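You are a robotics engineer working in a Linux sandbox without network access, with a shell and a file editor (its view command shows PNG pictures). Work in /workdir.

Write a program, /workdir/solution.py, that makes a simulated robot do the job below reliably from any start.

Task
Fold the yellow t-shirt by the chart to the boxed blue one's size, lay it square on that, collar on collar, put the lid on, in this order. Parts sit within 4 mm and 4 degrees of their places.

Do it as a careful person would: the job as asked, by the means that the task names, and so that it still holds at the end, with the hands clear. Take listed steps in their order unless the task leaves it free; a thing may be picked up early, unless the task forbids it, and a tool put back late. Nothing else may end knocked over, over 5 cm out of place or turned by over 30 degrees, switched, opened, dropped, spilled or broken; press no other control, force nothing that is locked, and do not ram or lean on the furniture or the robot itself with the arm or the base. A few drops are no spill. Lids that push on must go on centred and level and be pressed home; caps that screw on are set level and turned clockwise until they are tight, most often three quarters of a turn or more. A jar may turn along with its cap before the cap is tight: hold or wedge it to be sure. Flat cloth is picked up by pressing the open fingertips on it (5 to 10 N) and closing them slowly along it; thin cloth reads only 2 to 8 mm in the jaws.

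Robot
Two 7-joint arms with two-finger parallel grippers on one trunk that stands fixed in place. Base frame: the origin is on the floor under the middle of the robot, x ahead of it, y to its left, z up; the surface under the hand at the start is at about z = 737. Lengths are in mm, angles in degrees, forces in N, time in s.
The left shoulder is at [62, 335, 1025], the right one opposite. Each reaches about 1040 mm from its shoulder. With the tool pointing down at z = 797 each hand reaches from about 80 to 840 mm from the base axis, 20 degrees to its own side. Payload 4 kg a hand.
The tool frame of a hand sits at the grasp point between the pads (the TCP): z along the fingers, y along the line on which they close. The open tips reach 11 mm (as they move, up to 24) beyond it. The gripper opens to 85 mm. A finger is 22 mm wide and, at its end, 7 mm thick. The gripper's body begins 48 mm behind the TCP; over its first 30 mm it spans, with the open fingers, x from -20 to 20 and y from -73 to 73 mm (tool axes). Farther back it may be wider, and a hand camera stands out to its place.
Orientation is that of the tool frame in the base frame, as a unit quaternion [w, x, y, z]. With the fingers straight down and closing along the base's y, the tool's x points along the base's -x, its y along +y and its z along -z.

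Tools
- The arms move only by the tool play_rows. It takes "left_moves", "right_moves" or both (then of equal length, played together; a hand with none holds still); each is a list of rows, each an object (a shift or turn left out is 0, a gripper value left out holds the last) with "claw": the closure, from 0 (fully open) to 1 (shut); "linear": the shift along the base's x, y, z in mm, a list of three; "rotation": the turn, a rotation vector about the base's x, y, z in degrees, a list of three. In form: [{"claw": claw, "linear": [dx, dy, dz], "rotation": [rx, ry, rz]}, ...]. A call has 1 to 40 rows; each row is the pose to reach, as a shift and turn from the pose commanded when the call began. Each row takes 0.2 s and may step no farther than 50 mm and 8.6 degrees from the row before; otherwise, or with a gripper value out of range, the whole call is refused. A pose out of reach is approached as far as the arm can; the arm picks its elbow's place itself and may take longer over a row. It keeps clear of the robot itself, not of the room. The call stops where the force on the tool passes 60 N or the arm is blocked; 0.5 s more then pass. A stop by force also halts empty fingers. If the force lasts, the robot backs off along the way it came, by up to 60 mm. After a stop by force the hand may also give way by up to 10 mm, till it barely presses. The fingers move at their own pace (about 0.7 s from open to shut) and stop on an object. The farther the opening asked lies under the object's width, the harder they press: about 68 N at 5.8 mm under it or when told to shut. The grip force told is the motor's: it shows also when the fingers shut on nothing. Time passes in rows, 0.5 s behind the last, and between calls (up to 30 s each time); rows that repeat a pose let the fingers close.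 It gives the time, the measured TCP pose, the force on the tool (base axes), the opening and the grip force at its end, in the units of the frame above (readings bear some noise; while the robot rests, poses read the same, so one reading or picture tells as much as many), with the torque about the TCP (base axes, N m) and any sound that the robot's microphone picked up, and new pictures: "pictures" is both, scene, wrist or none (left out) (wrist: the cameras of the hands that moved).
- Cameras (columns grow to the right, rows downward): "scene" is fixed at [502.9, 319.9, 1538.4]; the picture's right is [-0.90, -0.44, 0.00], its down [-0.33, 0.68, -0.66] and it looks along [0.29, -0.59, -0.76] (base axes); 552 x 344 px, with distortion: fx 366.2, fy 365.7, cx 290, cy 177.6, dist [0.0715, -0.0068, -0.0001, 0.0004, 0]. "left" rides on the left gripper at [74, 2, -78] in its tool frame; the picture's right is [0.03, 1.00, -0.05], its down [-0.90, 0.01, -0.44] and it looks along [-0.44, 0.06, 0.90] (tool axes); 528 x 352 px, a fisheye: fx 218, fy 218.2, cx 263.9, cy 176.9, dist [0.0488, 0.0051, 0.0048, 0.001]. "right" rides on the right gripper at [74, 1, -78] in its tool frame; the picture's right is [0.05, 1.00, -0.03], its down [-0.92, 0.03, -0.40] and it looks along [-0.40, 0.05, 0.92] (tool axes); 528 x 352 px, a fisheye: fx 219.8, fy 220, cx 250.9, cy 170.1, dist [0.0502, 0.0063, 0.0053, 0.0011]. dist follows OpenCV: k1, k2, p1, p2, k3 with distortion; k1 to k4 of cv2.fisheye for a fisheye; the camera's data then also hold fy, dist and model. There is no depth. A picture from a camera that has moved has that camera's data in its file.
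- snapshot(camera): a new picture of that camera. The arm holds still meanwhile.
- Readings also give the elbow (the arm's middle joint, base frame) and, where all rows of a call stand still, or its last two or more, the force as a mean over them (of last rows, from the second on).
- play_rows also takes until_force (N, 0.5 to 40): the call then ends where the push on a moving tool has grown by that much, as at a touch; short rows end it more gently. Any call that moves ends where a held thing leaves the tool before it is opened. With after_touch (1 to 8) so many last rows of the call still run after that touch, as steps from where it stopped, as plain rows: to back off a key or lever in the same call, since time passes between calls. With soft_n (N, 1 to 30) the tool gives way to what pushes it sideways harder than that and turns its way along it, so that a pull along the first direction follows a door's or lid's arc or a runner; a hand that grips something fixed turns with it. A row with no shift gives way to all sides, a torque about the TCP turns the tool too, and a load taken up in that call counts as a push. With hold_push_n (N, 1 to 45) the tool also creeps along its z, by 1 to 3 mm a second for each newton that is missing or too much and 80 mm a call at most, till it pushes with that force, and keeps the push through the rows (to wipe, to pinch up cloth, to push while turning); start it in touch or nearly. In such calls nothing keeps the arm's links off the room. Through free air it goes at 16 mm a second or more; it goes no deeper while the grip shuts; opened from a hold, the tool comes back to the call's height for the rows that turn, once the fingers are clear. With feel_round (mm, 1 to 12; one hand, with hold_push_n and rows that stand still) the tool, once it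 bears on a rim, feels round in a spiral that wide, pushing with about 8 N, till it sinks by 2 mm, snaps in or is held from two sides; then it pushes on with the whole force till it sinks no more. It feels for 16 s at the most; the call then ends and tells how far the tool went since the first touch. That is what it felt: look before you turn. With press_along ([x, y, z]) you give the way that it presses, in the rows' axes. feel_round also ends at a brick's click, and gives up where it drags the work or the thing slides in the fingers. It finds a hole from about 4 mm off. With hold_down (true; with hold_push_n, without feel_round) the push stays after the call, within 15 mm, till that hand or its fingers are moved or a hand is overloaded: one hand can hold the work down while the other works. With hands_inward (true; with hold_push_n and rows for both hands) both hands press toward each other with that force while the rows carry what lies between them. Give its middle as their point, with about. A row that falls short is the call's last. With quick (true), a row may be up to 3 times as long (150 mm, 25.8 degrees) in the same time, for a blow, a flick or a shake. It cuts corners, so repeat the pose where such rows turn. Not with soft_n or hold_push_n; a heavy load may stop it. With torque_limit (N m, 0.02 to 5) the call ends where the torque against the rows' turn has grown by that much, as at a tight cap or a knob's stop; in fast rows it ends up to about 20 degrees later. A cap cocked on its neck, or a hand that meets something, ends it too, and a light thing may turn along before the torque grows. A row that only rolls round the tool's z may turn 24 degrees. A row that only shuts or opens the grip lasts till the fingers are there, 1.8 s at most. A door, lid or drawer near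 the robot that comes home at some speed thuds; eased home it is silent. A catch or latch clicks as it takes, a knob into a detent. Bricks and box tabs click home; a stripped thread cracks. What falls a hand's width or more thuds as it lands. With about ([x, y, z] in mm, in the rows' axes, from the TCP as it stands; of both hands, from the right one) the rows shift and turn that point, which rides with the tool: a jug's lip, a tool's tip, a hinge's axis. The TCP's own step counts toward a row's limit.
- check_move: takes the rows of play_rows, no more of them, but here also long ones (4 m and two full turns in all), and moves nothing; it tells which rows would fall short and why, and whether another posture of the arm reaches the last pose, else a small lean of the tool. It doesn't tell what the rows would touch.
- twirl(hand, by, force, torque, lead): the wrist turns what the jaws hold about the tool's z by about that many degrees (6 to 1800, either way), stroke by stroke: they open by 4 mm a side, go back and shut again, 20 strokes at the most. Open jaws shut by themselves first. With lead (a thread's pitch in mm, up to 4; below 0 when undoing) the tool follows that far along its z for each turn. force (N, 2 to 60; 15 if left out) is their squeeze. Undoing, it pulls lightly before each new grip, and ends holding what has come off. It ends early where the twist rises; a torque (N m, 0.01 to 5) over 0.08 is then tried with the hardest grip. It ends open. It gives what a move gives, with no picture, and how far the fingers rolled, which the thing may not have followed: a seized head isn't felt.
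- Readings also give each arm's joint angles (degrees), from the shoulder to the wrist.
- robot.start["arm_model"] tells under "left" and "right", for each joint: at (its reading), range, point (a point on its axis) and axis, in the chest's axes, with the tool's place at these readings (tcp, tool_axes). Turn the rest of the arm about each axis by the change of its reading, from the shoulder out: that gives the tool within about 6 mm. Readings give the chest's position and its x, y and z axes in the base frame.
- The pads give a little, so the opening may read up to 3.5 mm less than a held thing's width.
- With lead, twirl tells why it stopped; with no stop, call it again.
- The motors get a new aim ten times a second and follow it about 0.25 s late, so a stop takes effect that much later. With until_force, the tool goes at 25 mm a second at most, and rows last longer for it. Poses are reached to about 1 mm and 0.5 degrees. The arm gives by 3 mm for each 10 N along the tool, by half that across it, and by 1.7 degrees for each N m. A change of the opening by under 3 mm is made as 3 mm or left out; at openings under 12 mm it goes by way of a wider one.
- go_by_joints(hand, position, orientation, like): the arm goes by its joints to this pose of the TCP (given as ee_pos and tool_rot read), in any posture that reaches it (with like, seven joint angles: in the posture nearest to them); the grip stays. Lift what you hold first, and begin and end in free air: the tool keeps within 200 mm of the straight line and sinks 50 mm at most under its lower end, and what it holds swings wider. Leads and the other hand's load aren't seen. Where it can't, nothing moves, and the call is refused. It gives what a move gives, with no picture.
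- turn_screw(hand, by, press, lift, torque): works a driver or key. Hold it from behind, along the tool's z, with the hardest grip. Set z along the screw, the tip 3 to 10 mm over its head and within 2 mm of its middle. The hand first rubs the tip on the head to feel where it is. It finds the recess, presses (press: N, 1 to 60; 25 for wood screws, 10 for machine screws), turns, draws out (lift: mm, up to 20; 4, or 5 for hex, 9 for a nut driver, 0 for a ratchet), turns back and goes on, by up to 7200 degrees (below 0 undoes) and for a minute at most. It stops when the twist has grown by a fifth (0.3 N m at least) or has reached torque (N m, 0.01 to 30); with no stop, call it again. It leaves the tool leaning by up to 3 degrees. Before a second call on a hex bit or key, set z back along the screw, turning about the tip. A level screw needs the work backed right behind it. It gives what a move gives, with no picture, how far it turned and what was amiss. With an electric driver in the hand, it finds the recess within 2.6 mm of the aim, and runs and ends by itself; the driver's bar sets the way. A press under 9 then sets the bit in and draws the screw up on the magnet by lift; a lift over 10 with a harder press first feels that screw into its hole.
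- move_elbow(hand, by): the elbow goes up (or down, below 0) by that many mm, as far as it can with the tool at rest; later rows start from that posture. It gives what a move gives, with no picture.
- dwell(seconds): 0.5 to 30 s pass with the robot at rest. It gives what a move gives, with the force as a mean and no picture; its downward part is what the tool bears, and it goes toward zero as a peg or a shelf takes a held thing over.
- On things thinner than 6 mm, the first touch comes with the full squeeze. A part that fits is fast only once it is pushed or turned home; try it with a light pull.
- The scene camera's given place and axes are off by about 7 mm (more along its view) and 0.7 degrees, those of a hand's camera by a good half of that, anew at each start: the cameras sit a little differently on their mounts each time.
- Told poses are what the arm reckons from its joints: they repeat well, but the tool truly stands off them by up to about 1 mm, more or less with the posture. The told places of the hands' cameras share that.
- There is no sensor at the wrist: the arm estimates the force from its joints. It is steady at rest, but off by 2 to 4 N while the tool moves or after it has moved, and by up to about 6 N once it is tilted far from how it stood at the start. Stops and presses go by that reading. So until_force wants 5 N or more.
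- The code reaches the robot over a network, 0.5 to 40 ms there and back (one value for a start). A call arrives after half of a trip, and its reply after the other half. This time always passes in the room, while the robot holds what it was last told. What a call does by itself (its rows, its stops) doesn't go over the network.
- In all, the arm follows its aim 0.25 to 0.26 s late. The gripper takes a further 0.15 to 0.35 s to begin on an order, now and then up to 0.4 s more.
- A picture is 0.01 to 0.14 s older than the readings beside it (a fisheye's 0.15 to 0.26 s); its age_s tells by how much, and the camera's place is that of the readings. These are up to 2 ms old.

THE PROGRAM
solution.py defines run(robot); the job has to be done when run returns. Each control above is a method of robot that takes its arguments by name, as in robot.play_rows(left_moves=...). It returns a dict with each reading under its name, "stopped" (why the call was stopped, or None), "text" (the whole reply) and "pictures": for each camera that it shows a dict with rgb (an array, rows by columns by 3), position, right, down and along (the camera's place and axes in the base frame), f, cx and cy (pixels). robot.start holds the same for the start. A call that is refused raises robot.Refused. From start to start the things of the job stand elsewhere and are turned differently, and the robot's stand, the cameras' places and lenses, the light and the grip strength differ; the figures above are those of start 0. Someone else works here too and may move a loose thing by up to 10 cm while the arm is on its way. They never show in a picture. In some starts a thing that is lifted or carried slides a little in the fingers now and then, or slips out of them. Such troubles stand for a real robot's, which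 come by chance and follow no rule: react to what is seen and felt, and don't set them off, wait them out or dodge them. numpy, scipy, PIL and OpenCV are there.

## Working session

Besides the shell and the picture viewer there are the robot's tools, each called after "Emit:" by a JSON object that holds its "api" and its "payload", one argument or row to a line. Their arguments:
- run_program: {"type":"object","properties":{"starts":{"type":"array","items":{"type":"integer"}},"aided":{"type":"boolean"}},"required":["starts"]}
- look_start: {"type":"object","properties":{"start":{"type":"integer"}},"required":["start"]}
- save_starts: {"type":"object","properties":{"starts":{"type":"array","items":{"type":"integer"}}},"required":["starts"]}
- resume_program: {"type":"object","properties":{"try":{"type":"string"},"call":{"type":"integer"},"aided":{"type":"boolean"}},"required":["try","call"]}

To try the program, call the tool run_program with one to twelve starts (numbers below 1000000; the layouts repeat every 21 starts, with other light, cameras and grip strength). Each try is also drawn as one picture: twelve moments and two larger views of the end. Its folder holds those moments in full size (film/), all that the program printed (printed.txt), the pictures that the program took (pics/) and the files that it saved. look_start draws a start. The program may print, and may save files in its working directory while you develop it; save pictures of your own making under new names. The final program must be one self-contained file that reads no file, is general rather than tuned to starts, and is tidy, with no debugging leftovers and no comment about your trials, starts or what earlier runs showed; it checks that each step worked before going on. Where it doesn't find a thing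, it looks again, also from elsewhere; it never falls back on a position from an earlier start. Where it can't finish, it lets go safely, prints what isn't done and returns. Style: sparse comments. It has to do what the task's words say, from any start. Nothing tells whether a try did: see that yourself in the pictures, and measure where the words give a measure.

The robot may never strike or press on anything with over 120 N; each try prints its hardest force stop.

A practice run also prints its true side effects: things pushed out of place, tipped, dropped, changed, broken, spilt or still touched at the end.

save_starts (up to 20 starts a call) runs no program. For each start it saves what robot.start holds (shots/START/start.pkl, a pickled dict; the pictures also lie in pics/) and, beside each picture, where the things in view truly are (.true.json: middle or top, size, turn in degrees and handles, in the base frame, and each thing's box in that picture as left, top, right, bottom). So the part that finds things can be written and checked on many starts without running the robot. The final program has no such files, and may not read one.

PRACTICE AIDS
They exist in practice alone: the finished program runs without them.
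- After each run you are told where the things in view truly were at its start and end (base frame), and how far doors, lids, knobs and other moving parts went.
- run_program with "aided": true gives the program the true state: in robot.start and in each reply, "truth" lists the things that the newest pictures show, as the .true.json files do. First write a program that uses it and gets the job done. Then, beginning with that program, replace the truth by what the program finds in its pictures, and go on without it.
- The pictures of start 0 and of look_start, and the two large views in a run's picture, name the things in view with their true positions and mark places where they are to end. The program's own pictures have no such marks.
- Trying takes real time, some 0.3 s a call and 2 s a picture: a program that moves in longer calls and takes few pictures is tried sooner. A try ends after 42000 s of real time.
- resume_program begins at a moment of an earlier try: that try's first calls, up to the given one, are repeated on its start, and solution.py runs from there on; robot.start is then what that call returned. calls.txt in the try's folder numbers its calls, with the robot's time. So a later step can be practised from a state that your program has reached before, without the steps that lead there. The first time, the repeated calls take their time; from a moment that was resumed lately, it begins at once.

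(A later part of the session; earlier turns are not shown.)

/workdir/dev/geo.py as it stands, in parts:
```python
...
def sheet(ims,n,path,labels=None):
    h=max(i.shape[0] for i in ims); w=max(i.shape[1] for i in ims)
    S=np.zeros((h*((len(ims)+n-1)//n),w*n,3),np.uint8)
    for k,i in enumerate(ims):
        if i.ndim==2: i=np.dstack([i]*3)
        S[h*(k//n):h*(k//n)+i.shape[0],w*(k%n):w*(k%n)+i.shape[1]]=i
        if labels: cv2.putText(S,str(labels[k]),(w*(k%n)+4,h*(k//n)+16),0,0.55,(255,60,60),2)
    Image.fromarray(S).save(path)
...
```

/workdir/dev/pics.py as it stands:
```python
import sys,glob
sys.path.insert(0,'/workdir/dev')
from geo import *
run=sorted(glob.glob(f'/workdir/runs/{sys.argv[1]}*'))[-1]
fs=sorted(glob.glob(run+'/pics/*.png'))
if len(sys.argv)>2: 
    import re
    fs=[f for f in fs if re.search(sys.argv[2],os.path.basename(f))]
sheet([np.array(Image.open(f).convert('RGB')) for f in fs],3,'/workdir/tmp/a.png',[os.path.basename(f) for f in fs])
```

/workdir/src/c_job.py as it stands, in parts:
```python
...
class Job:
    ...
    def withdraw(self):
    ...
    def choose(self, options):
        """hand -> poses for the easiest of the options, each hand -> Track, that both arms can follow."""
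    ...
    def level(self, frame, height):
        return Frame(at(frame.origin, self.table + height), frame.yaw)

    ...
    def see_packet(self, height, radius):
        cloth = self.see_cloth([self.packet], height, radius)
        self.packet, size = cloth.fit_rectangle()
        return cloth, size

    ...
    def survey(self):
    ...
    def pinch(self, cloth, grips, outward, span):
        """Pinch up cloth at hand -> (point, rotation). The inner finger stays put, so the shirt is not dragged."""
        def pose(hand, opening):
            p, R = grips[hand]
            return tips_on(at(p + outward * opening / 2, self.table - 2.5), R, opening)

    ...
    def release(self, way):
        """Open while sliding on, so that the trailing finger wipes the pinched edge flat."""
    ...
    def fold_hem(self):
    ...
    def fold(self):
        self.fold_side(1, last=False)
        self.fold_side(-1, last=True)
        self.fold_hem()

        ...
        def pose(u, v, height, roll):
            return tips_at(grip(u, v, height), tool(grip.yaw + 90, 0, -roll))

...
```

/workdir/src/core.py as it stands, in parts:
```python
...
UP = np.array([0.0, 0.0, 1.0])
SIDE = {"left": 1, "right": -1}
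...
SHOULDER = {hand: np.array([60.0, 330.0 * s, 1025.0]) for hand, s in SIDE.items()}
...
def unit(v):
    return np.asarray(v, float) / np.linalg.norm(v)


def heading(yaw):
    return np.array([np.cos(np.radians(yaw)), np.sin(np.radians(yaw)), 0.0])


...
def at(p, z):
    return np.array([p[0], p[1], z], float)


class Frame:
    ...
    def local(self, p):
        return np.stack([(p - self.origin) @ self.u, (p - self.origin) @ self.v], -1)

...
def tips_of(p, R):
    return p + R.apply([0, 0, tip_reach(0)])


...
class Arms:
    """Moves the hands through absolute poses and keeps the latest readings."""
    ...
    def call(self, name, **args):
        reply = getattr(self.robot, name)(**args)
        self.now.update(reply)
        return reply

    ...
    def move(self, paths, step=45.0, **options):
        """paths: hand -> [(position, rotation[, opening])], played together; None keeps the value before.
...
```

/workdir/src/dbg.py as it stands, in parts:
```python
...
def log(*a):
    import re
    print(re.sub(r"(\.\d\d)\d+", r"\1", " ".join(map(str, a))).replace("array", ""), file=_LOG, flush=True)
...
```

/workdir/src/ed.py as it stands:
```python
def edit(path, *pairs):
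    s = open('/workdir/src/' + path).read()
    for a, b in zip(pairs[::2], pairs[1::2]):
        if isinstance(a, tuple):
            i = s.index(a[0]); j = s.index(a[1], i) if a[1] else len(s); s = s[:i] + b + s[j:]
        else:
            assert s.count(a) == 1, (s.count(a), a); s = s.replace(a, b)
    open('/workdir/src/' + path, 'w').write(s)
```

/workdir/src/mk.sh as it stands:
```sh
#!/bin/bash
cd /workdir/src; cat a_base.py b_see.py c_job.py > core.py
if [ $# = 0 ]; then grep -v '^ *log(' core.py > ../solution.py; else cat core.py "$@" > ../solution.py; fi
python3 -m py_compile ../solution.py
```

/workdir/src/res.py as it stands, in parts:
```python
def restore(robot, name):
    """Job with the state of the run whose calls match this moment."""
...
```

View /workdir/tmp/a.png

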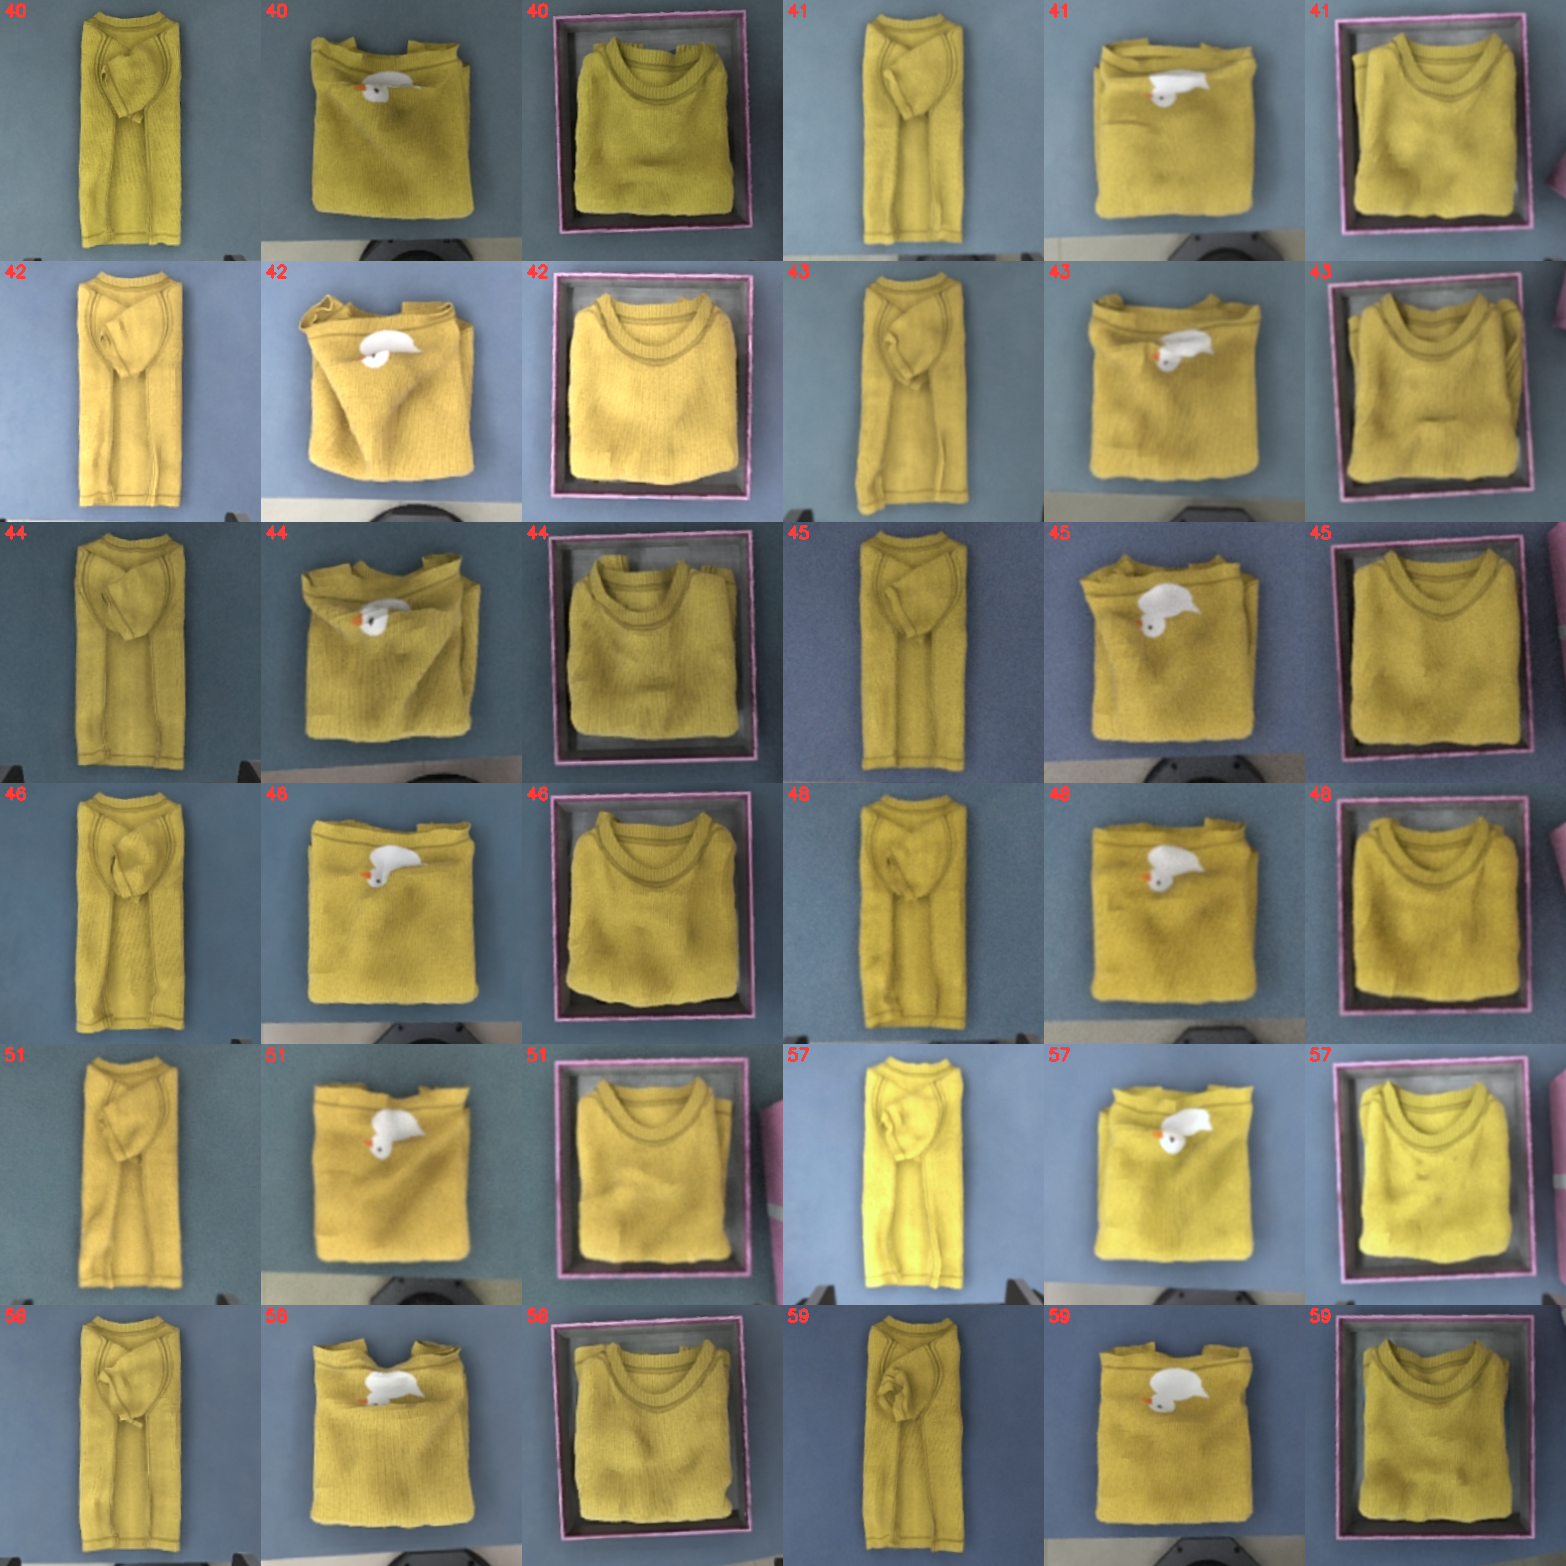

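```bash
cd /workdir; for s in 42 44 45 46; do awk '/>>> fold_hem/,/>>> pick_up/' runs/027_start$s/log.txt | cut -c1-190; done; cat src/t1.py; cat src/t4.py; ls runs/027_start42/film; grep -n "" runs/027_start42/calls.txt | sed -n 55,75p | cut -c1-150
```

```text
#60 >>> fold_hem
#61 [262s t=98.2] travel:631 stop=None
       left [430.1 370.2 997.1] F [-0.5, 1.0, -0.5] o 84.8 0.1 q [-38  16 -39 102  11  66  -5]
       right [ 630.    71.7 1052. ] F [1.3, -1.2, 0.6] o 84.8 0.1 q [ 43  47  14  37  -3  82 -38]
#63 snap {'camera': 'right'} [[[725.0, 79.0, 744.0], [[880.0, 148.0, 745.0], [549.0, 161.0, 749.0], [542.0, 15.0, 744.0], [877.0, -1.0, 742.0]], 764.0, [[548.0, 64.0, 753.0], [553.0, 115.0, 
#63 === fit_rectangle -> (F([716.4  79.8 744.8], -2.7), ([341.3, 151.1]))
plan 50 1.32 {'left': [(-14, 0), (-16, 1), (-19, -10), (-24, 8)], 'right': [(-14, 0), (-16, 1), (-23, 9), (-36, -11)]}
#64 can True
#65 [268s t=105.0] come_down:667 stop=None
       left [556.8 142.2 819.3] F [0.3, 1.7, 0.6] o 40.4 0.0 q [   2   44  -18   90   -2   44 -100]
       right [550.9  32.6 819.8] F [0.2, -0.4, 0.2] o 40.8 0.0 q [  41   49   19   79  -34   52 -100]
#67 snap {'camera': 'left'} [[[725.0, 79.0, 744.0], [[880.0, 148.0, 745.0], [549.0, 161.0, 749.0], [542.0, 15.0, 744.0], [877.0, -1.0, 742.0]], 764.0, [[548.0, 64.0, 753.0], [553.0, 115.0, 7
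#68 snap {'camera': 'right'} [[[725.0, 79.0, 744.0], [[880.0, 148.0, 745.0], [549.0, 161.0, 749.0], [542.0, 15.0, 744.0], [877.0, -1.0, 742.0]], 764.0, [[548.0, 64.0, 753.0], [553.0, 115.0, 
#68 === has_moved -> False
#68 === has_moved -> False
#69 [281s t=109.1] come_down:671 stop=None
       left [558.6 142.2 764.2] F [2.0, 0.2, 7.9] o 41.2 0.7 q [  2  50 -16  92  -2  37 -99]
       right [553.   32.6 764.3] F [-0.1, -1.1, 7.0] o 41.2 0.7 q [ 40  54  17  80 -37  45 -97]
#70 [315s t=111.3] pinch:830 stop=None
       left [578.3 141.4 766.3] F [0.0, -0.3, 8.3] o 3.2 41.3 q [  3  51 -16  87  -2  40 -98]
       right [571.8  32.7 766.6] F [-2.1, 0.8, 6.2] o 4.8 26.6 q [ 38  55  18  76 -36  48 -98]
#71 [385s t=115.6] turn_over:851 stop=None
       left [680.6 140.5 784.7] F [0.5, 0.1, 2.5] o 3.2 40.7 q [ -2  65 -20  54  -5  66 -94]
       right [674.8  19.2 784.2] F [0.5, 1.2, 0.1] o 4.4 24.8 q [ 18  67   8  52 -46  65 -89]
#72 [405s t=118.0] release:843 stop=None
       left [710.4 138.5 833.9] F [0.2, -0.3, 0.6] o 30.0 0.0 q [  1  66 -19  40  -6  77 -96]
       right [704.2  17.9 833.1] F [0.0, 0.8, -0.3] o 30.4 0.1 q [ 17  68   9  39 -44  74 -96]
#72 === fold_hem -> None
#72 >>> lay_in
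#73 [406s t=120.1] withdraw:625 stop=None
       left [662.1 203.4 927.1] F [-0.5, 0.1, -1.0] o 30.0 0.0 q [ -8  53 -22  52  -5  80 -94]
       right [661.1 -56.  927.2] F [0.0, -0.3, -0.6] o 30.4 0.0 q [ 14  53  11  55 -44  78 -90]
#74 [408s t=123.3] travel:631 stop=None
       left [429.6 370.  996.9] F [1.4, -0.3, 0.3] o 85.2 0.0 q [-41  16 -44 102  12  66  -7]
       right [ 600.8 -260.   969. ] F [1.0, -1.2, 0.4] o 85.2 0.1 q [ 14  28   8  86  -2  55 -10]
#76 snap {'camera': 'right'} [[[618.0, 79.0, 751.0], [[708.0, 148.0, 756.0], [564.0, 159.0, 750.0], [542.0, 8.0, 746.0], [685.0, -6.0, 744.0]], 786.0, [[710.0, 56.0, 744.0], [715.0, 132.0, 7
#76 === find_box -> F([ 661.4 -269.3  778.8], -4.1)
#76 >>> pick_up
#71 >>> fold_hem
#72 [338s t=117.7] travel:631 stop=None
       left [430.9 369.9 994.1] F [0.6, -0.8, 0.0] o 84.7 0.1 q [-30  14 -30 102   8  65  -2]
       right [ 634.5   94.2 1048.4] F [-1.1, 0.8, 0.0] o 85.1 0.1 q [ 35  48 -17  38  24  79 -51]
#74 snap {'camera': 'right'} [[[739.0, 117.0, 741.0], [[567.0, 206.0, 746.0], [551.0, 52.0, 742.0], [884.0, 28.0, 739.0], [893.0, 183.0, 742.0]], 764.0, [[557.0, 93.0, 750.0], [572.0, 163.0,
#74 === fit_rectangle -> (F([729.7 117.7 741.1], -4.0), ([341. , 161.8]))
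plan 50 1.51 {'left': [(-12, 0), (-16, -1), (-18, -12), (-20, 6)], 'right': [(-12, 0), (-17, 3), (-25, 10), (-39, -10)]}
#75 can True
#76 [344s t=124.1] come_down:667 stop=None
       left [571.6 188.8 816.6] F [-0.5, -0.5, 0.3] o 40.1 0.1 q [  2  44 -10  89  -6  47 -91]
       right [563.3  69.5 815.7] F [0.3, 0.8, 0.0] o 40.1 0.1 q [  30   53   -9   69   -3   51 -126]
#78 snap {'camera': 'left'} [[[739.0, 117.0, 741.0], [[567.0, 206.0, 746.0], [551.0, 52.0, 742.0], [884.0, 28.0, 739.0], [893.0, 183.0, 742.0]], 764.0, [[557.0, 93.0, 750.0], [572.0, 163.0, 
#79 snap {'camera': 'right'} [[[739.0, 117.0, 741.0], [[567.0, 206.0, 746.0], [551.0, 52.0, 742.0], [884.0, 28.0, 739.0], [893.0, 183.0, 742.0]], 764.0, [[557.0, 93.0, 750.0], [572.0, 163.0,
#79 === has_moved -> False
#79 === has_moved -> False
#80 [360s t=128.2] come_down:671 stop=None
       left [572.9 189.  760.9] F [-0.4, -0.6, 7.8] o 40.5 1.0 q [  2  49 -11  91  -5  39 -91]
       right [564.9  69.9 760.7] F [-0.3, -0.8, 6.8] o 40.9 1.1 q [  30   57   -8   71   -4   44 -125]
#81 [387s t=130.3] pinch:830 stop=None
       left [593.1 187.2 762.8] F [-0.2, -0.9, 8.7] o 3.2 29.5 q [  2  51 -11  86  -6  42 -91]
       right [583.6  69.9 763. ] F [-1.8, 1.6, 7.5] o 3.6 30.0 q [  29   59   -8   67   -4   47 -124]
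#82 [444s t=134.8] turn_over:851 stop=None
       left [691.8 183.6 781.1] F [-0.8, -0.4, 0.2] o 2.9 30.4 q [ -2  64 -15  55  -7  64 -88]
       right [683.   51.6 780.6] F [0.3, 0.6, 0.4] o 3.2 30.3 q [   8   70  -25   50  -14   54 -104]
#83 [462s t=136.5] release:843 stop=None
       left [721.2 181.6 829.8] F [-1.8, -0.1, -1.7] o 30.0 0.0 q [  0  65 -14  41  -7  76 -90]
       right [712.4  49.4 828.5] F [-0.9, 1.2, -0.7] o 30.4 0.0 q [  10   71  -23   38  -14   65 -108]
#83 === fold_hem -> None
#83 >>> lay_in
#84 [463s t=138.0] withdraw:625 stop=None
       left [672.7 242.8 924.4] F [-1.3, -0.6, 0.8] o 30.0 0.0 q [ -8  52 -16  53  -7  79 -88]
       right [669.3 -25.9 924. ] F [0.4, 1.5, -0.3] o 30.4 0.2 q [   0   56  -28   55  -14   65 -106]
#85 [465s t=141.8] travel:631 stop=None
       left [430.  370.5 994.5] F [0.2, -1.0, 0.8] o 85.1 0.1 q [-34  15 -34 102   9  66  -3]
       right [ 700.2 -302.6  991. ] F [-0.4, -0.2, 0.6] o 85.1 0.1 q [-15  44 -36  59  24  71   3]
#87 snap {'camera': 'right'} [[[631.0, 121.0, 747.0], [[569.0, 204.0, 740.0], [564.0, 51.0, 746.0], [697.0, 31.0, 737.0], [714.0, 195.0, 758.0]], 776.0, [[724.0, 78.0, 749.0], [724.0, 161.0,
#87 === find_box -> F([ 753.7 -283.3  775.1], 18.5)
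#87 >>> pick_up
#63 >>> fold_hem
#64 [286s t=98.3] travel:631 stop=None
       left [430.8 369.7 995.2] F [-0.3, 1.6, 0.8] o 85.3 0.0 q [ 30  14  46 104 -11  66  19]
       right [ 575.4 -232.7 1037.5] F [0.7, -2.4, 0.4] o 85.3 0.1 q [  8  26 -12  76  13  72 -52]
#66 snap {'camera': 'right'} [[[641.0, -266.0, 742.0], [[813.0, -284.0, 742.0], [525.0, -109.0, 742.0], [450.0, -234.0, 748.0], [732.0, -410.0, 741.0]], 761.0, [[478.0, -196.0, 751.0], [505.
#66 === fit_rectangle -> (F([ 634.  -262.2  742.6], -31.3), ([345.8, 154.6]))
plan 50 2.37 {'left': [(-18, 0), (-20, -8), (-18, -24), (-18, -16)], 'right': [(-9, 0), (-6, -8), (-12, -5), (-14, -35)]}
#67 can True
#68 [292s t=104.9] come_down:667 stop=None
       left [ 522.8 -127.   817.7] F [-0.2, 0.8, 1.7] o 39.7 0.0 q [ 52  61  38  60 -53  75 -70]
       right [ 464.8 -223.7  817.7] F [-0.5, 0.4, 0.4] o 40.3 0.0 q [  11   30    2  117  -17   28 -116]
#70 snap {'camera': 'left'} [[[641.0, -266.0, 742.0], [[813.0, -284.0, 742.0], [525.0, -109.0, 742.0], [450.0, -234.0, 748.0], [732.0, -410.0, 741.0]], 761.0, [[478.0, -196.0, 751.0], [505.0
#71 snap {'camera': 'right'} [[[641.0, -266.0, 742.0], [[813.0, -284.0, 742.0], [525.0, -109.0, 742.0], [450.0, -234.0, 748.0], [732.0, -410.0, 741.0]], 761.0, [[478.0, -196.0, 751.0], [505.
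#71 === has_moved -> False
#71 === has_moved -> False
#72 [309s t=108.9] come_down:671 stop=None
       left [ 525.  -128.   762.7] F [-1.1, -0.4, 6.8] o 40.0 0.6 q [ 52  65  37  62 -56  70 -67]
       right [ 465.6 -223.7  761.7] F [-0.6, -2.8, 7.2] o 40.3 0.9 q [   9   38   -1  119  -20   18 -112]
#73 [343s t=111.3] pinch:830 stop=None
       left [ 542.  -138.5  764.5] F [0.9, -0.8, 7.6] o 2.3 48.7 q [ 50  68  37  55 -56  73 -70]
       right [ 482.4 -233.8  763.5] F [-2.2, 0.7, 8.8] o 3.2 19.8 q [   6   39   -2  115  -16   21 -113]
#74 [397s t=115.6] turn_over:851 stop=None
       left [ 623.6 -186.9  782.4] F [-1.3, 0.3, 2.0] o 2.3 48.8 q [ 49  68  37  52 -62  59 -64]
       right [ 579.1 -294.1  782.5] F [-0.2, -2.1, 1.6] o 3.2 19.4 q [  -9   60    1   67  -25   77 -104]
#75 [415s t=117.3] release:843 stop=None
       left [ 648.4 -202.1  831.3] F [-0.9, 0.1, -0.6] o 30.4 0.1 q [ 46  70  39  37 -58  68 -73]
       right [ 603.8 -310.3  832. ] F [1.3, -1.9, 1.0] o 30.4 0.1 q [ -10   59    2   58  -24   86 -106]
#75 === fold_hem -> None
#75 >>> lay_in
#76 [417s t=119.4] withdraw:625 stop=None
       left [ 611.4 -119.   925.4] F [-0.2, 0.0, 1.3] o 30.4 0.1 q [ 48  53  41  60 -56  69 -62]
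       right [ 554.5 -361.8  925.8] F [1.2, 0.2, 0.3] o 30.4 0.1 q [ -16   48    2   64  -22   93 -104]
#77 [419s t=123.0] travel:631 stop=None
       left [429.6 370.  995.6] F [0.4, 0.0, 1.3] o 85.3 0.2 q [ 34  15  50 104 -12  66  20]
       right [ 355.3 -544.1  946.1] F [2.4, 0.5, -0.2] o 85.3 0.1 q [-57   9 -21 118   1  43  13]
#79 snap {'camera': 'right'} [[[545.0, -215.0, 748.0], [[524.0, -112.0, 748.0], [448.0, -243.0, 747.0], [565.0, -325.0, 738.0], [651.0, -185.0, 756.0]], 780.0, [[607.0, -282.0, 740.0], [647.
#79 === find_box -> F([ 417.6 -563.3  776.6], -22.6)
#79 >>> pick_up
#60 >>> fold_hem
#61 [245s t=97.2] travel:631 stop=None
       left [ 430.   369.8 1006.5] F [0.4, 1.1, -0.7] o 84.8 0.1 q [-18  12 -15 101   4  67   2]
       right [ 579.3  158.9 1013.6] F [-0.1, -1.8, -2.8] o 85.1 0.0 q [ 36  52 -35  39  38  81 -55]
#63 snap {'camera': 'right'} [[[683.0, 190.0, 754.0], [[497.0, 255.0, 756.0], [512.0, 102.0, 759.0], [840.0, 126.0, 755.0], [834.0, 273.0, 753.0]], 777.0, [[518.0, 152.0, 762.0], [506.0, 210
#63 === fit_rectangle -> (F([675.6 189.2 753.9], 4.2), ([347.1, 159.3]))
plan 50 1.07 {'left': [(-12, 0), (-15, 4), (-18, -3), (-21, 21)], 'right': [(-13, 0), (-17, 3), (-25, 11), (-39, -8)]}
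#64 can True
#65 [250s t=102.9] come_down:667 stop=None
       left [505.7 235.7 828.3] F [-1.2, -0.1, 0.0] o 40.3 0.1 q [  2  35  -2 105 -17  40 -85]
       right [513.6 118.7 828.2] F [-1.0, -0.7, -2.8] o 40.0 0.0 q [  27   54  -26   69   13   52 -135]
#67 snap {'camera': 'left'} [[[683.0, 190.0, 754.0], [[497.0, 255.0, 756.0], [512.0, 102.0, 759.0], [840.0, 126.0, 755.0], [834.0, 273.0, 753.0]], 777.0, [[518.0, 152.0, 762.0], [506.0, 210.
#68 snap {'camera': 'right'} [[[683.0, 190.0, 754.0], [[497.0, 255.0, 756.0], [512.0, 102.0, 759.0], [840.0, 126.0, 755.0], [834.0, 273.0, 753.0]], 777.0, [[518.0, 152.0, 762.0], [506.0, 210
#68 === has_moved -> False
#68 === has_moved -> False
#69 [270s t=106.9] come_down:671 stop=None
       left [507.5 235.8 773.9] F [1.0, 0.8, 9.4] o 40.3 1.7 q [  2  41  -3 107 -19  31 -82]
       right [515.4 119.4 774. ] F [-0.7, -2.5, 5.8] o 40.3 1.2 q [  28   58  -24   72   14   45 -135]
#70 [296s t=108.4] pinch:830 stop=None
       left [525.9 237.  775.7] F [-2.7, 0.2, 11.7] o 4.0 57.1 q [  2  42  -2 103 -19  34 -82]
       right [534.7 121.7 776.1] F [-0.9, -2.8, 6.4] o 3.2 24.5 q [  28   60  -24   67   13   49 -133]
#71 [361s t=112.7] turn_over:851 stop=None
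       left [632.9 248.6 794.3] F [0.3, 0.4, 1.4] o 3.6 77.7 q [ -5  62  -5  56 -17  78 -89]
       right [636.7 119.6 793.3] F [-0.1, -2.5, -1.3] o 3.2 23.4 q [  10   73  -41   50    5   54 -111]
#72 [378s t=115.3] release:843 stop=None
       left [663.  250.9 843.8] F [0.4, 0.2, 2.3] o 29.5 0.0 q [ -4  64  -4  42 -17  90 -92]
       right [667.3 121.4 841.7] F [0.6, -1.6, -2.2] o 30.4 0.0 q [  13   74  -42   36    6   66 -113]
#72 === fold_hem -> None
#72 >>> lay_in
#73 [379s t=116.8] withdraw:625 stop=None
       left [612.8 308.2 936.6] F [1.1, 1.6, 0.5] o 29.5 0.1 q [-10  52  -4  52 -17  94 -89]
       right [627.2  40.6 935.5] F [0.6, -2.9, -2.6] o 30.4 0.1 q [   1   59  -45   56    3   64 -113]
#74 [381s t=120.6] travel:631 stop=None
       left [ 430.   370.2 1006.8] F [-0.5, -0.2, -1.6] o 85.1 0.1 q [-25  12 -22 101   5  67   1]
       right [ 682.2 -179.1  938.7] F [-0.7, -2.1, -2.2] o 84.8 0.0 q [ -4  50 -45  62  40  72 -41]
#76 snap {'camera': 'right'} [[[571.0, 183.0, 759.0], [[657.0, 260.0, 765.0], [492.0, 250.0, 756.0], [514.0, 99.0, 766.0], [669.0, 122.0, 763.0]], 781.0, [[667.0, 157.0, 752.0], [664.0, 222.
#76 === find_box -> F([ 750.4 -183.   787.9], -4.6)
#76 >>> pick_up

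def run(robot):
    for t in robot.start.get("truth", []): TRUTH[t["name"].split()[0]] = t
    job = Job(robot); arms = job.arms
    p = job.spot_yellow(job.first)
    arms.move({h: arms.swing(h, job.rest(h)[0], 0) for h in SIDE})
    arms.move({h: [(None, tool(-15, 35))] for h in SIDE})
    arms.pictures("left", "right")
    cloth = Cloth(job.look(Frame(p), 250), Frame(p))
    shirt, scale = cloth.fit_shirt()
    job.touch_table(shirt(60, 250), shirt.yaw)
    f = Frame(at(shirt(SHIRT_MIDDLE), job.table + 3), shirt.yaw)
    cloth = Cloth(job.look(f.moved(15), 190), f)
    shirt, scale = cloth.fit_shirt()
    print(job.table, TRUTH["white"]["foot_top_z"], shirt.origin.round(), round(shirt.yaw), round(scale, 3), round(cloth.whole, 2))
    B, L = TRUTH["baby"], TRUTH["white"]
    job.look(Frame(at(B["centre"], job.table + 41), B["yaw"] + 90), 135, "right")
    job.look(Frame(at(L["centre"], job.table + 75), L["yaw"] + 90), 135, "right")
    _json.dump(dict(table=job.table), open("job.json", "w"))

def droop(job, label):
    job.arms.picture("right", job.arms.call("snapshot", camera="right")); Y = TRUTH["yellow"]
    p, R = job.arms.pose("right"); tip = tips_of(p, R); F = Frame(tip, azimuth(R.apply([1, 0, 0])) + 90)
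    P = np.array([Y["centre"], Y["neck"]] + Y["own_corners"][:2])
    log("DROOP", label, job.arms.now["t"], np.c_[F.local(P), P[:, 2] - tip[2]].round().tolist(), Y["top_z"] - tip[2])

def clamp(self, grip):
    def pose(u, v, height, roll):
        return tips_at(grip(u, v, height), tool(grip.yaw + 90, 0, -roll))

    way_in = [pose(-42, -60, 130, 30), pose(-47, 0, 70, 55), pose(-42, 0, 8, 76), pose(0, 0, 0, 76)]
    self.arms.move({"right": [pose(0, -60, 200, 0)]})
    self.arms.go_elbow_up("right", *way_in[0])
    if not self.arms.move({"right": way_in[1:]}):
        self.arms.move({"right": [(*pose(0, 0, 3 * k, 76), 85 - 85 * k / 4) for k in (1, 2, 3, 4, 4)]})
    droop(self, "shut")
    self.arms.move({"right": [pose(5, 0, 60, 76), pose(25, 0, 130, 65), pose(48, -30, 185, 40), pose(48, -60, 215, 0)]}, step=30)
    return self.arms.holds("right")
Job.clamp = clamp

def run(robot):
    job = self = restore(robot, "019_start*"); arms = job.arms
    for l, r in (([0, 0, 10], [0, 0, 10]), ([50, -300, 0], [0, 40, 0]), ([700, 0, 0], [0, 0, 0])):
        t = _time.time()
        r = robot.check_move(left_moves=[{"linear": l}], right_moves=[{"linear": r}]); log("CHECK", _time.time() - t, {k: v for k, v in r.items() if k != "truth"})
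    free, length = job.pick_up()
    for s in (0, 1, 1, 2, 4):
        if s: arms.call("dwell", seconds=s)
        droop(job, s)
00_0s.png
01_22s.png
02_36s.png
03_57s.png
04_70s.png
05_89s.png
06_101s.png
07_123s.png
08_140s.png
09_168s.png
10_189s.png
11_217s.png
55:55 89.0 s play_rows
56:56 90.8 s play_rows
57:57 92.9 s play_rows
58:58 95.6 s play_rows
59:59 96.6 s dwell
60:60 96.7 s snapshot
61:61 98.2 s play_rows
62:62 99.2 s dwell
63:63 99.2 s snapshot
64:64 100.7 s check_move
65:65 105.0 s play_rows
66:66 106.0 s dwell
67:67 106.0 s snapshot
68:68 106.1 s snapshot
69:69 109.1 s play_rows
70:70 111.3 s play_rows
71:71 115.6 s play_rows
72:72 118.0 s play_rows
73:73 120.1 s play_rows
74:74 123.3 s play_rows
75:75 124.4 s dwell
```

```bash
cd /workdir/src; cat > t5.py <<'EOF'

def run(robot):
    job = Job.__new__(Job); job.arms = arms = Arms(robot); job.table = 737.8
    way = heading(-2.7)
    def snap():
        for c in ("left", "right"): arms.call("snapshot", camera=c)
    snap()
    base = dict(arms.aim)
    for steps in (((3, 1), (6, 2), (12, 3), (25, 4), (46, 9)), ((30, 50),)):
        arms.move({h: [(p + a * way + z * UP, R, 30) for a, z in steps] for h, (p, R) in base.items()}); snap()
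    arms.move({h: [(at(p + 15 * unit(at(SHOULDER[h] - p, 0)), job.table + 110), None)] for h, (p, R) in arms.aim.items()}); snap()
    job.withdraw(); snap()
EOF
./mk.sh dbg.py t5.py
```

```text
(no output)
```

Emit:
{"api": "resume_program", "payload": {
  "try": "027_start42",
  "call": 71,
  "aided": true
}}

```text
start 42: the program ran to its end; ended at 121 s after 14 calls; force stops 0; side effects: none; picture: runs/028_start42/film.png
truly, at the start (base frame, mm): yellow baby t-shirt middle [732.0, 55.0, 740.0], its own corners (two of the hem, then the upper outer ends) [[552.0, -65.0, 748.0], [552.0, 187.0, 741.0], [824.0, 262.0, 740.0], [809.0, -155.0, 738.0]], the middle of its top edge [891.0, 51.0, 739.0], 100% lying open; white bow lid middle [622.0, -568.0, 789.0], turned -85.0 degrees; folded blue baby t-shirt middle [659.0, -270.0, 754.0]; baby gift box middle [661.0, -269.0, 757.0], turned -94.0 degrees
truly, at the end (base frame, mm): yellow baby t-shirt middle [618.0, 79.0, 751.0], its own corners (two of the hem, then the upper outer ends) [[710.0, 56.0, 744.0], [714.0, 132.0, 764.0], [627.0, 44.0, 748.0], [627.0, 114.0, 752.0]], the middle of its top edge [698.0, 70.0, 739.0], 27% lying open; white bow lid middle [622.0, -568.0, 789.0], turned -85.0 degrees; folded blue baby t-shirt middle [659.0, -270.0, 754.0]; baby gift box middle [661.0, -269.0, 757.0], turned -94.0 degrees
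```

```bash
cd /workdir; ls runs | tail -2; python3 dev/pics.py 028
```

```text
027_start59
028_start42
```

View /workdir/tmp/a.png

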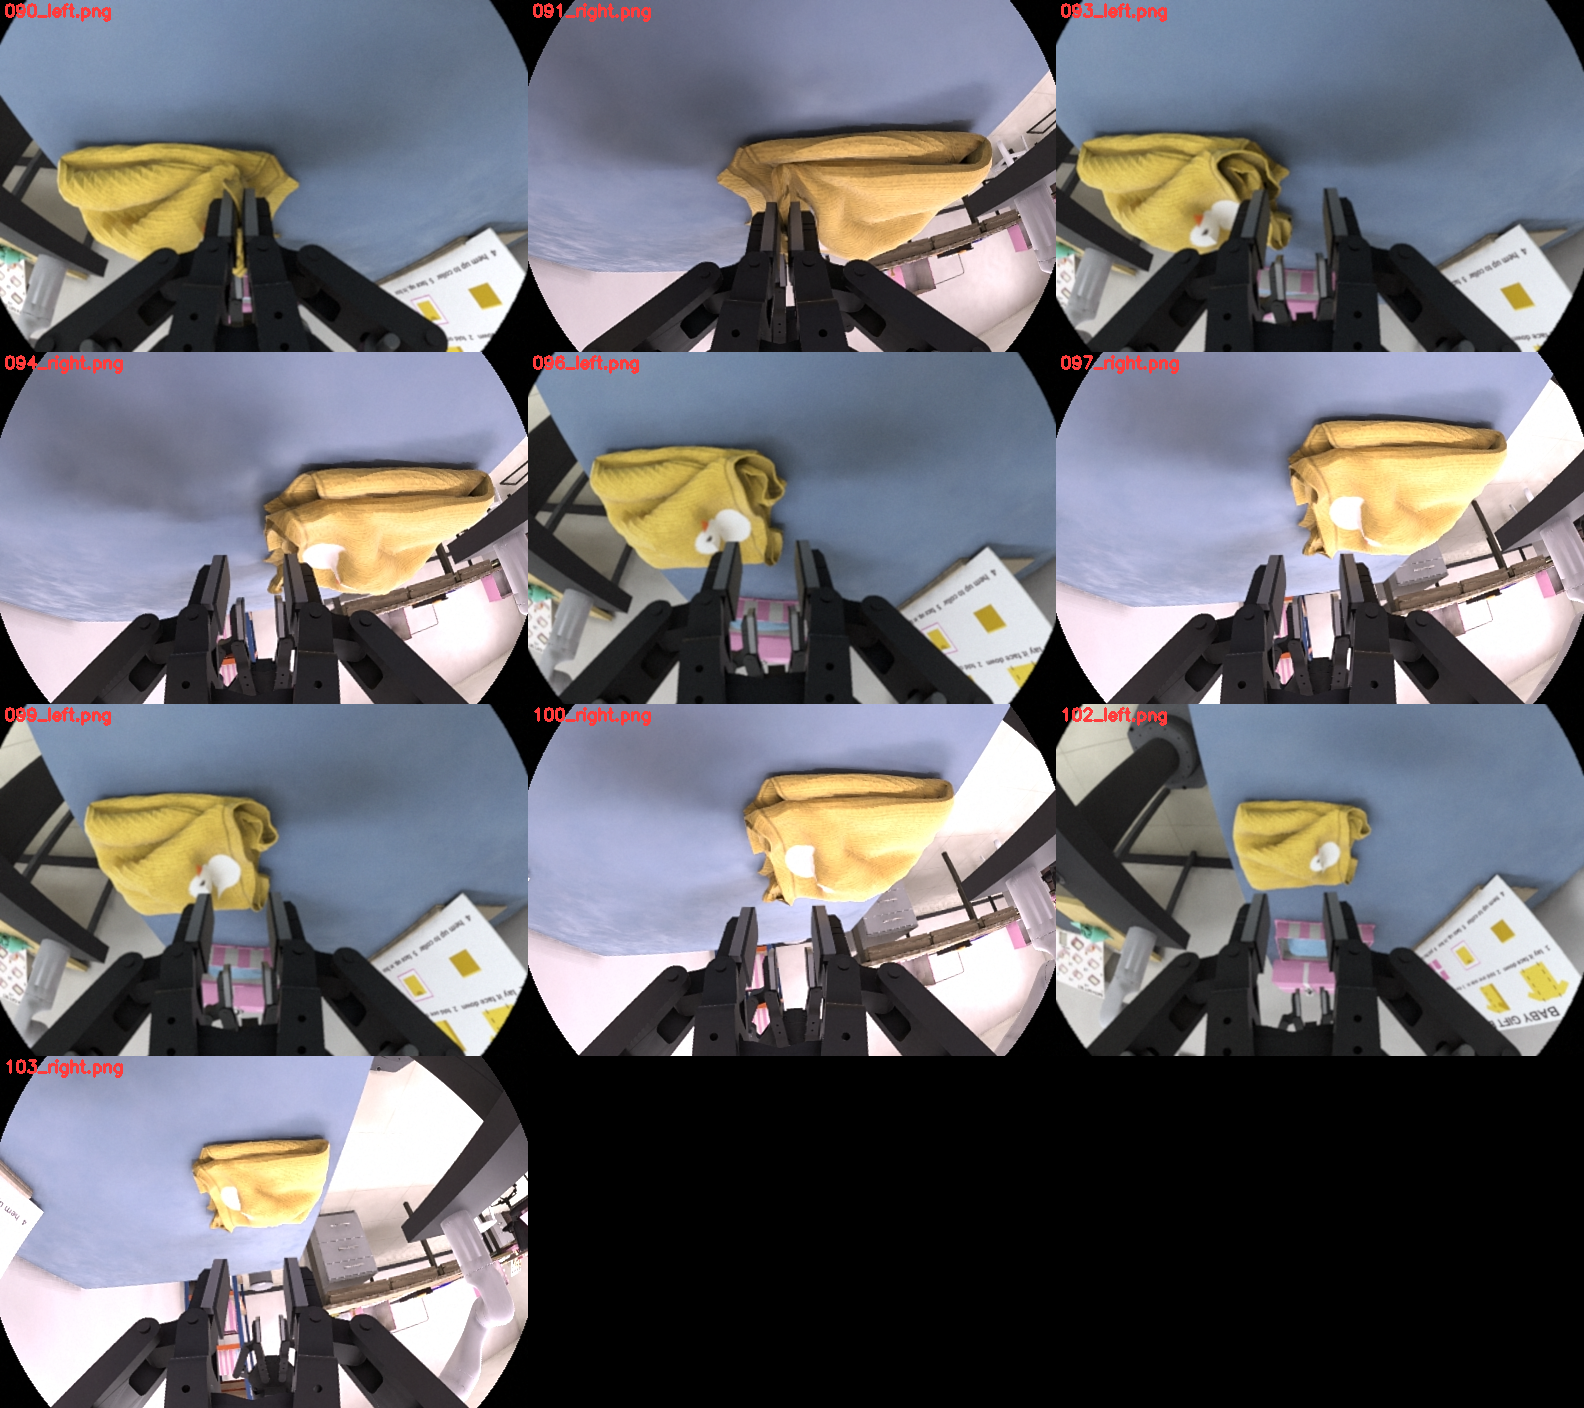

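```bash
cd /workdir/src; cat > t5.py <<'EOF'

def turn_over(self, cloth, options, way, span):
    poses = self.choose(options); arms = self.arms
    self.pinch(cloth, {hand: (tips_of(*path[0]), path[0][1]) for hand, path in poses.items()}, -way, span)
    F = self.level(self.packet, 0)
    for a, b in ((1, 1), (1, 6), (6, 9), (9, 11), (11, 13), (13, 16)):
        if b > a: arms.move({hand: path[a:b] for hand, path in poses.items()}, step=48)
        arms.call("snapshot", camera="left"); arms.call("snapshot", camera="right"); arms.call("snapshot", camera="scene")
        log("TIP", b, [(F.local(tips_of(*arms.pose(h))), tips_of(*arms.pose(h))[2] - self.table) for h in SIDE])
    self.release(way)
    return True
Job.turn_over = turn_over
def run(robot):
    job = restore(robot, "027_start*")
    job.fold_hem(); job.see_packet(14, 140)
EOF
./mk.sh dbg.py res.py t5.py
```

```text
(no output)
```

Emit:
{"api": "resume_program", "payload": {
  "try": "027_start42",
  "call": 60,
  "aided": true
}}

```text
start 42: the program ran to its end; ended at 129 s after 38 calls; force stops 0; side effects: none; picture: runs/029_start42/film.png
truly, at the start (base frame, mm): yellow baby t-shirt middle [732.0, 55.0, 740.0], its own corners (two of the hem, then the upper outer ends) [[552.0, -65.0, 748.0], [552.0, 187.0, 741.0], [824.0, 262.0, 740.0], [809.0, -155.0, 738.0]], the middle of its top edge [891.0, 51.0, 739.0], 100% lying open; white bow lid middle [622.0, -568.0, 789.0], turned -85.0 degrees; folded blue baby t-shirt middle [659.0, -270.0, 754.0]; baby gift box middle [661.0, -269.0, 757.0], turned -94.0 degrees
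truly, at the end (base frame, mm): yellow baby t-shirt middle [621.0, 83.0, 750.0], its own corners (two of the hem, then the upper outer ends) [[710.0, 52.0, 744.0], [712.0, 105.0, 743.0], [636.0, 51.0, 748.0], [635.0, 121.0, 752.0]], the middle of its top edge [708.0, 79.0, 739.0], 28% lying open; white bow lid middle [622.0, -568.0, 789.0], turned -85.0 degrees; folded blue baby t-shirt middle [659.0, -270.0, 754.0]; baby gift box middle [661.0, -269.0, 757.0], turned -94.0 degrees
```

```bash
cd /workdir; grep TIP runs/029*/log.txt; ls runs/029*/pics; python3 - <<'EOF'
import sys,glob,os
sys.path.insert(0,'/workdir/dev')
from geo import *
fs=sorted(glob.glob('/workdir/runs/029*/pics/*.png'))[3:]
fs=[f for f in fs if 'scene' not in f]
sheet([np.array(Image.open(f).convert('RGB'))[60:,60:-60] for f in fs],4,'/workdir/tmp/a.png',[os.path.basename(f) for f in fs])
EOF
```

```text
TIP 1 [(([-141.3,   49.6]), 5.57), (([-141.5,  -49.4]), 5.37)]
TIP 6 [(([-327.7,   50.7]), 22.12), (([-326.1,  -49.6]), 21.18)]
TIP 9 [(([-269.1,   49.6]), 106.66), (([-267.7,  -49.3]), 107.62)]
TIP 11 [(([-184.2,   50.2]), 127.67), (([-183.6,  -50.1]), 128.64)]
TIP 13 [(([-100.1,   50.3]), 108.94), (([-101.1,  -49.5]), 109.63)]
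TIP 16 [(([-42. ,  49.4]), 25.63), (([-41.7, -50.2]), 27.94)]
075_right.json
075_right.png
078_right.json
078_right.png
083_left.json
083_left.png
084_right.json
084_right.png
088_left.json
088_left.png
089_right.json
089_right.png
090_scene.json
090_scene.png
092_left.json
092_left.png
093_right.json
093_right.png
094_scene.json
094_scene.png
096_left.json
096_left.png
097_right.json
097_right.png
098_scene.json
098_scene.png
100_left.json
100_left.png
101_right.json
101_right.png
102_scene.json
102_scene.png
104_left.json
104_left.png
105_right.json
105_right.png
106_scene.json
106_scene.png
108_left.json
108_left.png
109_right.json
109_right.png
110_scene.json
110_scene.png
116_right.json
116_right.png
```

View /workdir/tmp/a.png

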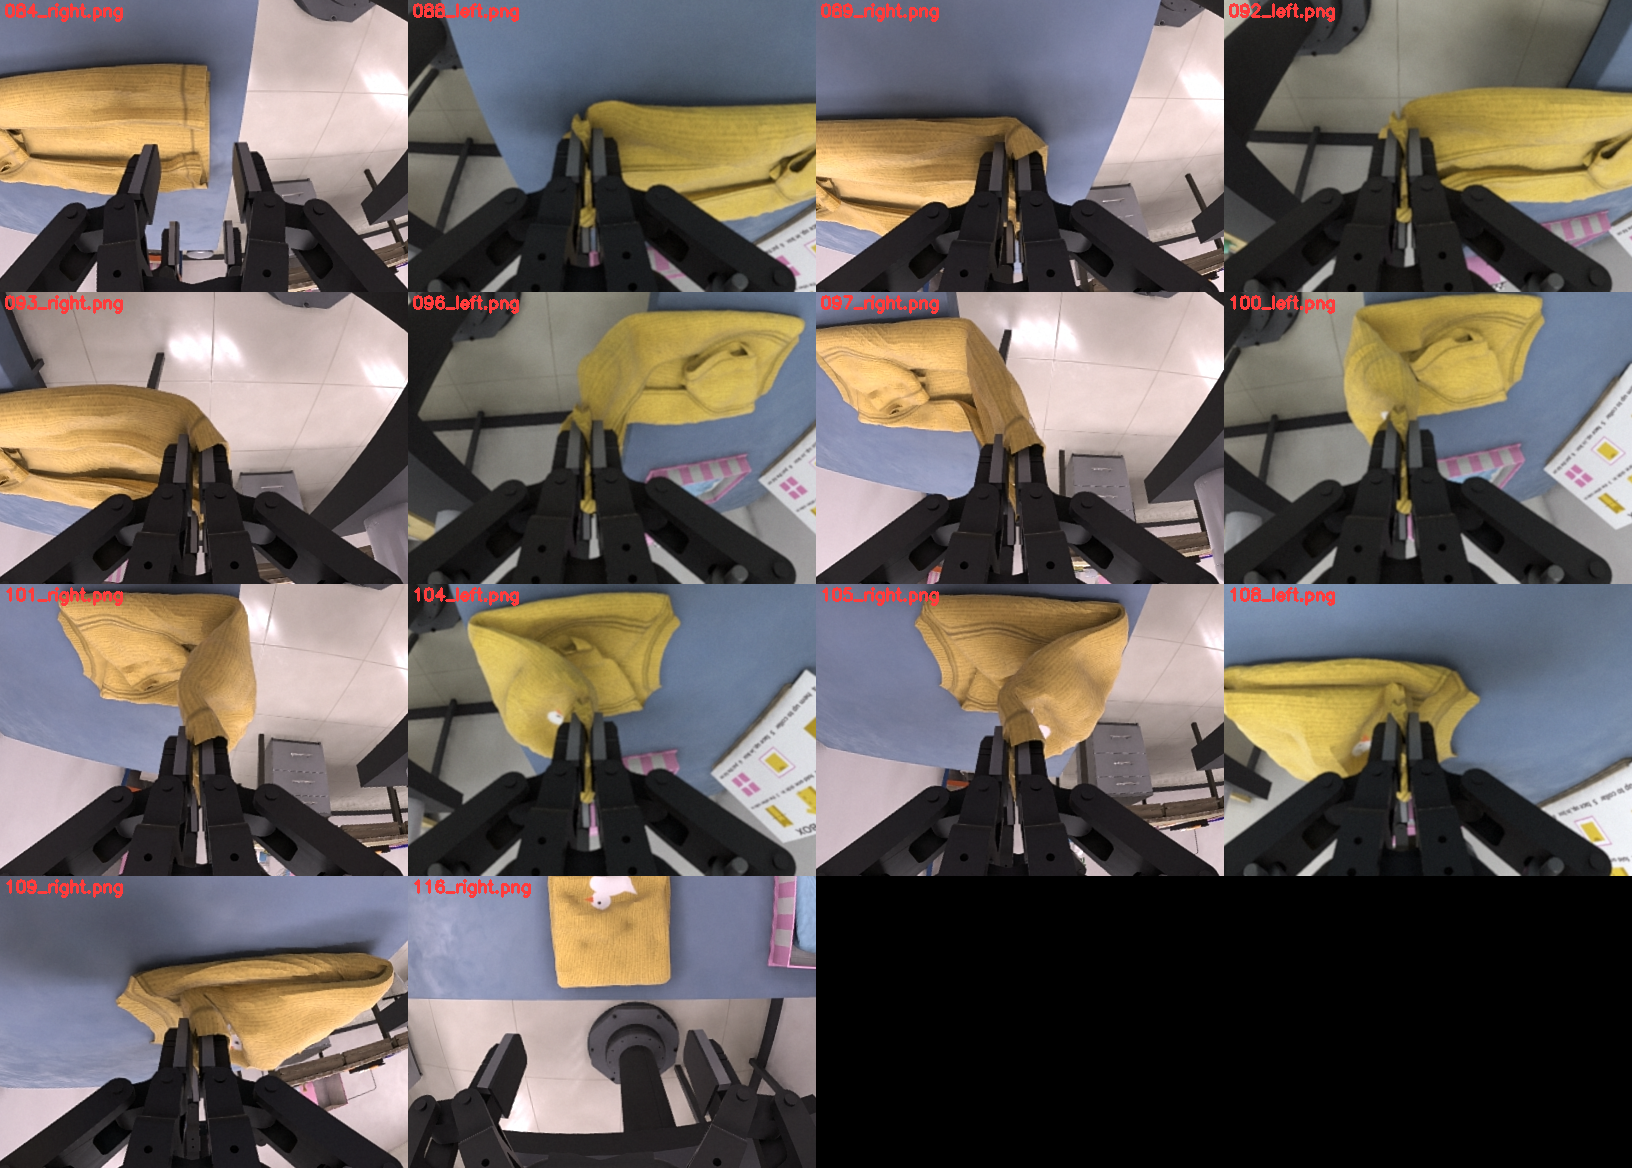

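```bash
cd /workdir/src; cp a_base.py old/a027.py; cp b_see.py old/b027.py; cp c_job.py old/c027.py; cat > /tmp/e.py <<'EOF'
import sys; sys.path.insert(0,'/workdir/src')
from ed import edit
edit('c_job.py', "in poses.items()}, step=48)", "in poses.items()}, step=20)")
EOF
python3 /tmp/e.py; cat > t5.py <<'EOF'

def run(robot):
    job = Job(robot); job.survey(); job.fold(); job.see_packet(14, 140); log("overhang")
EOF
./mk.sh dbg.py t5.py
```

```text
(no output)
```

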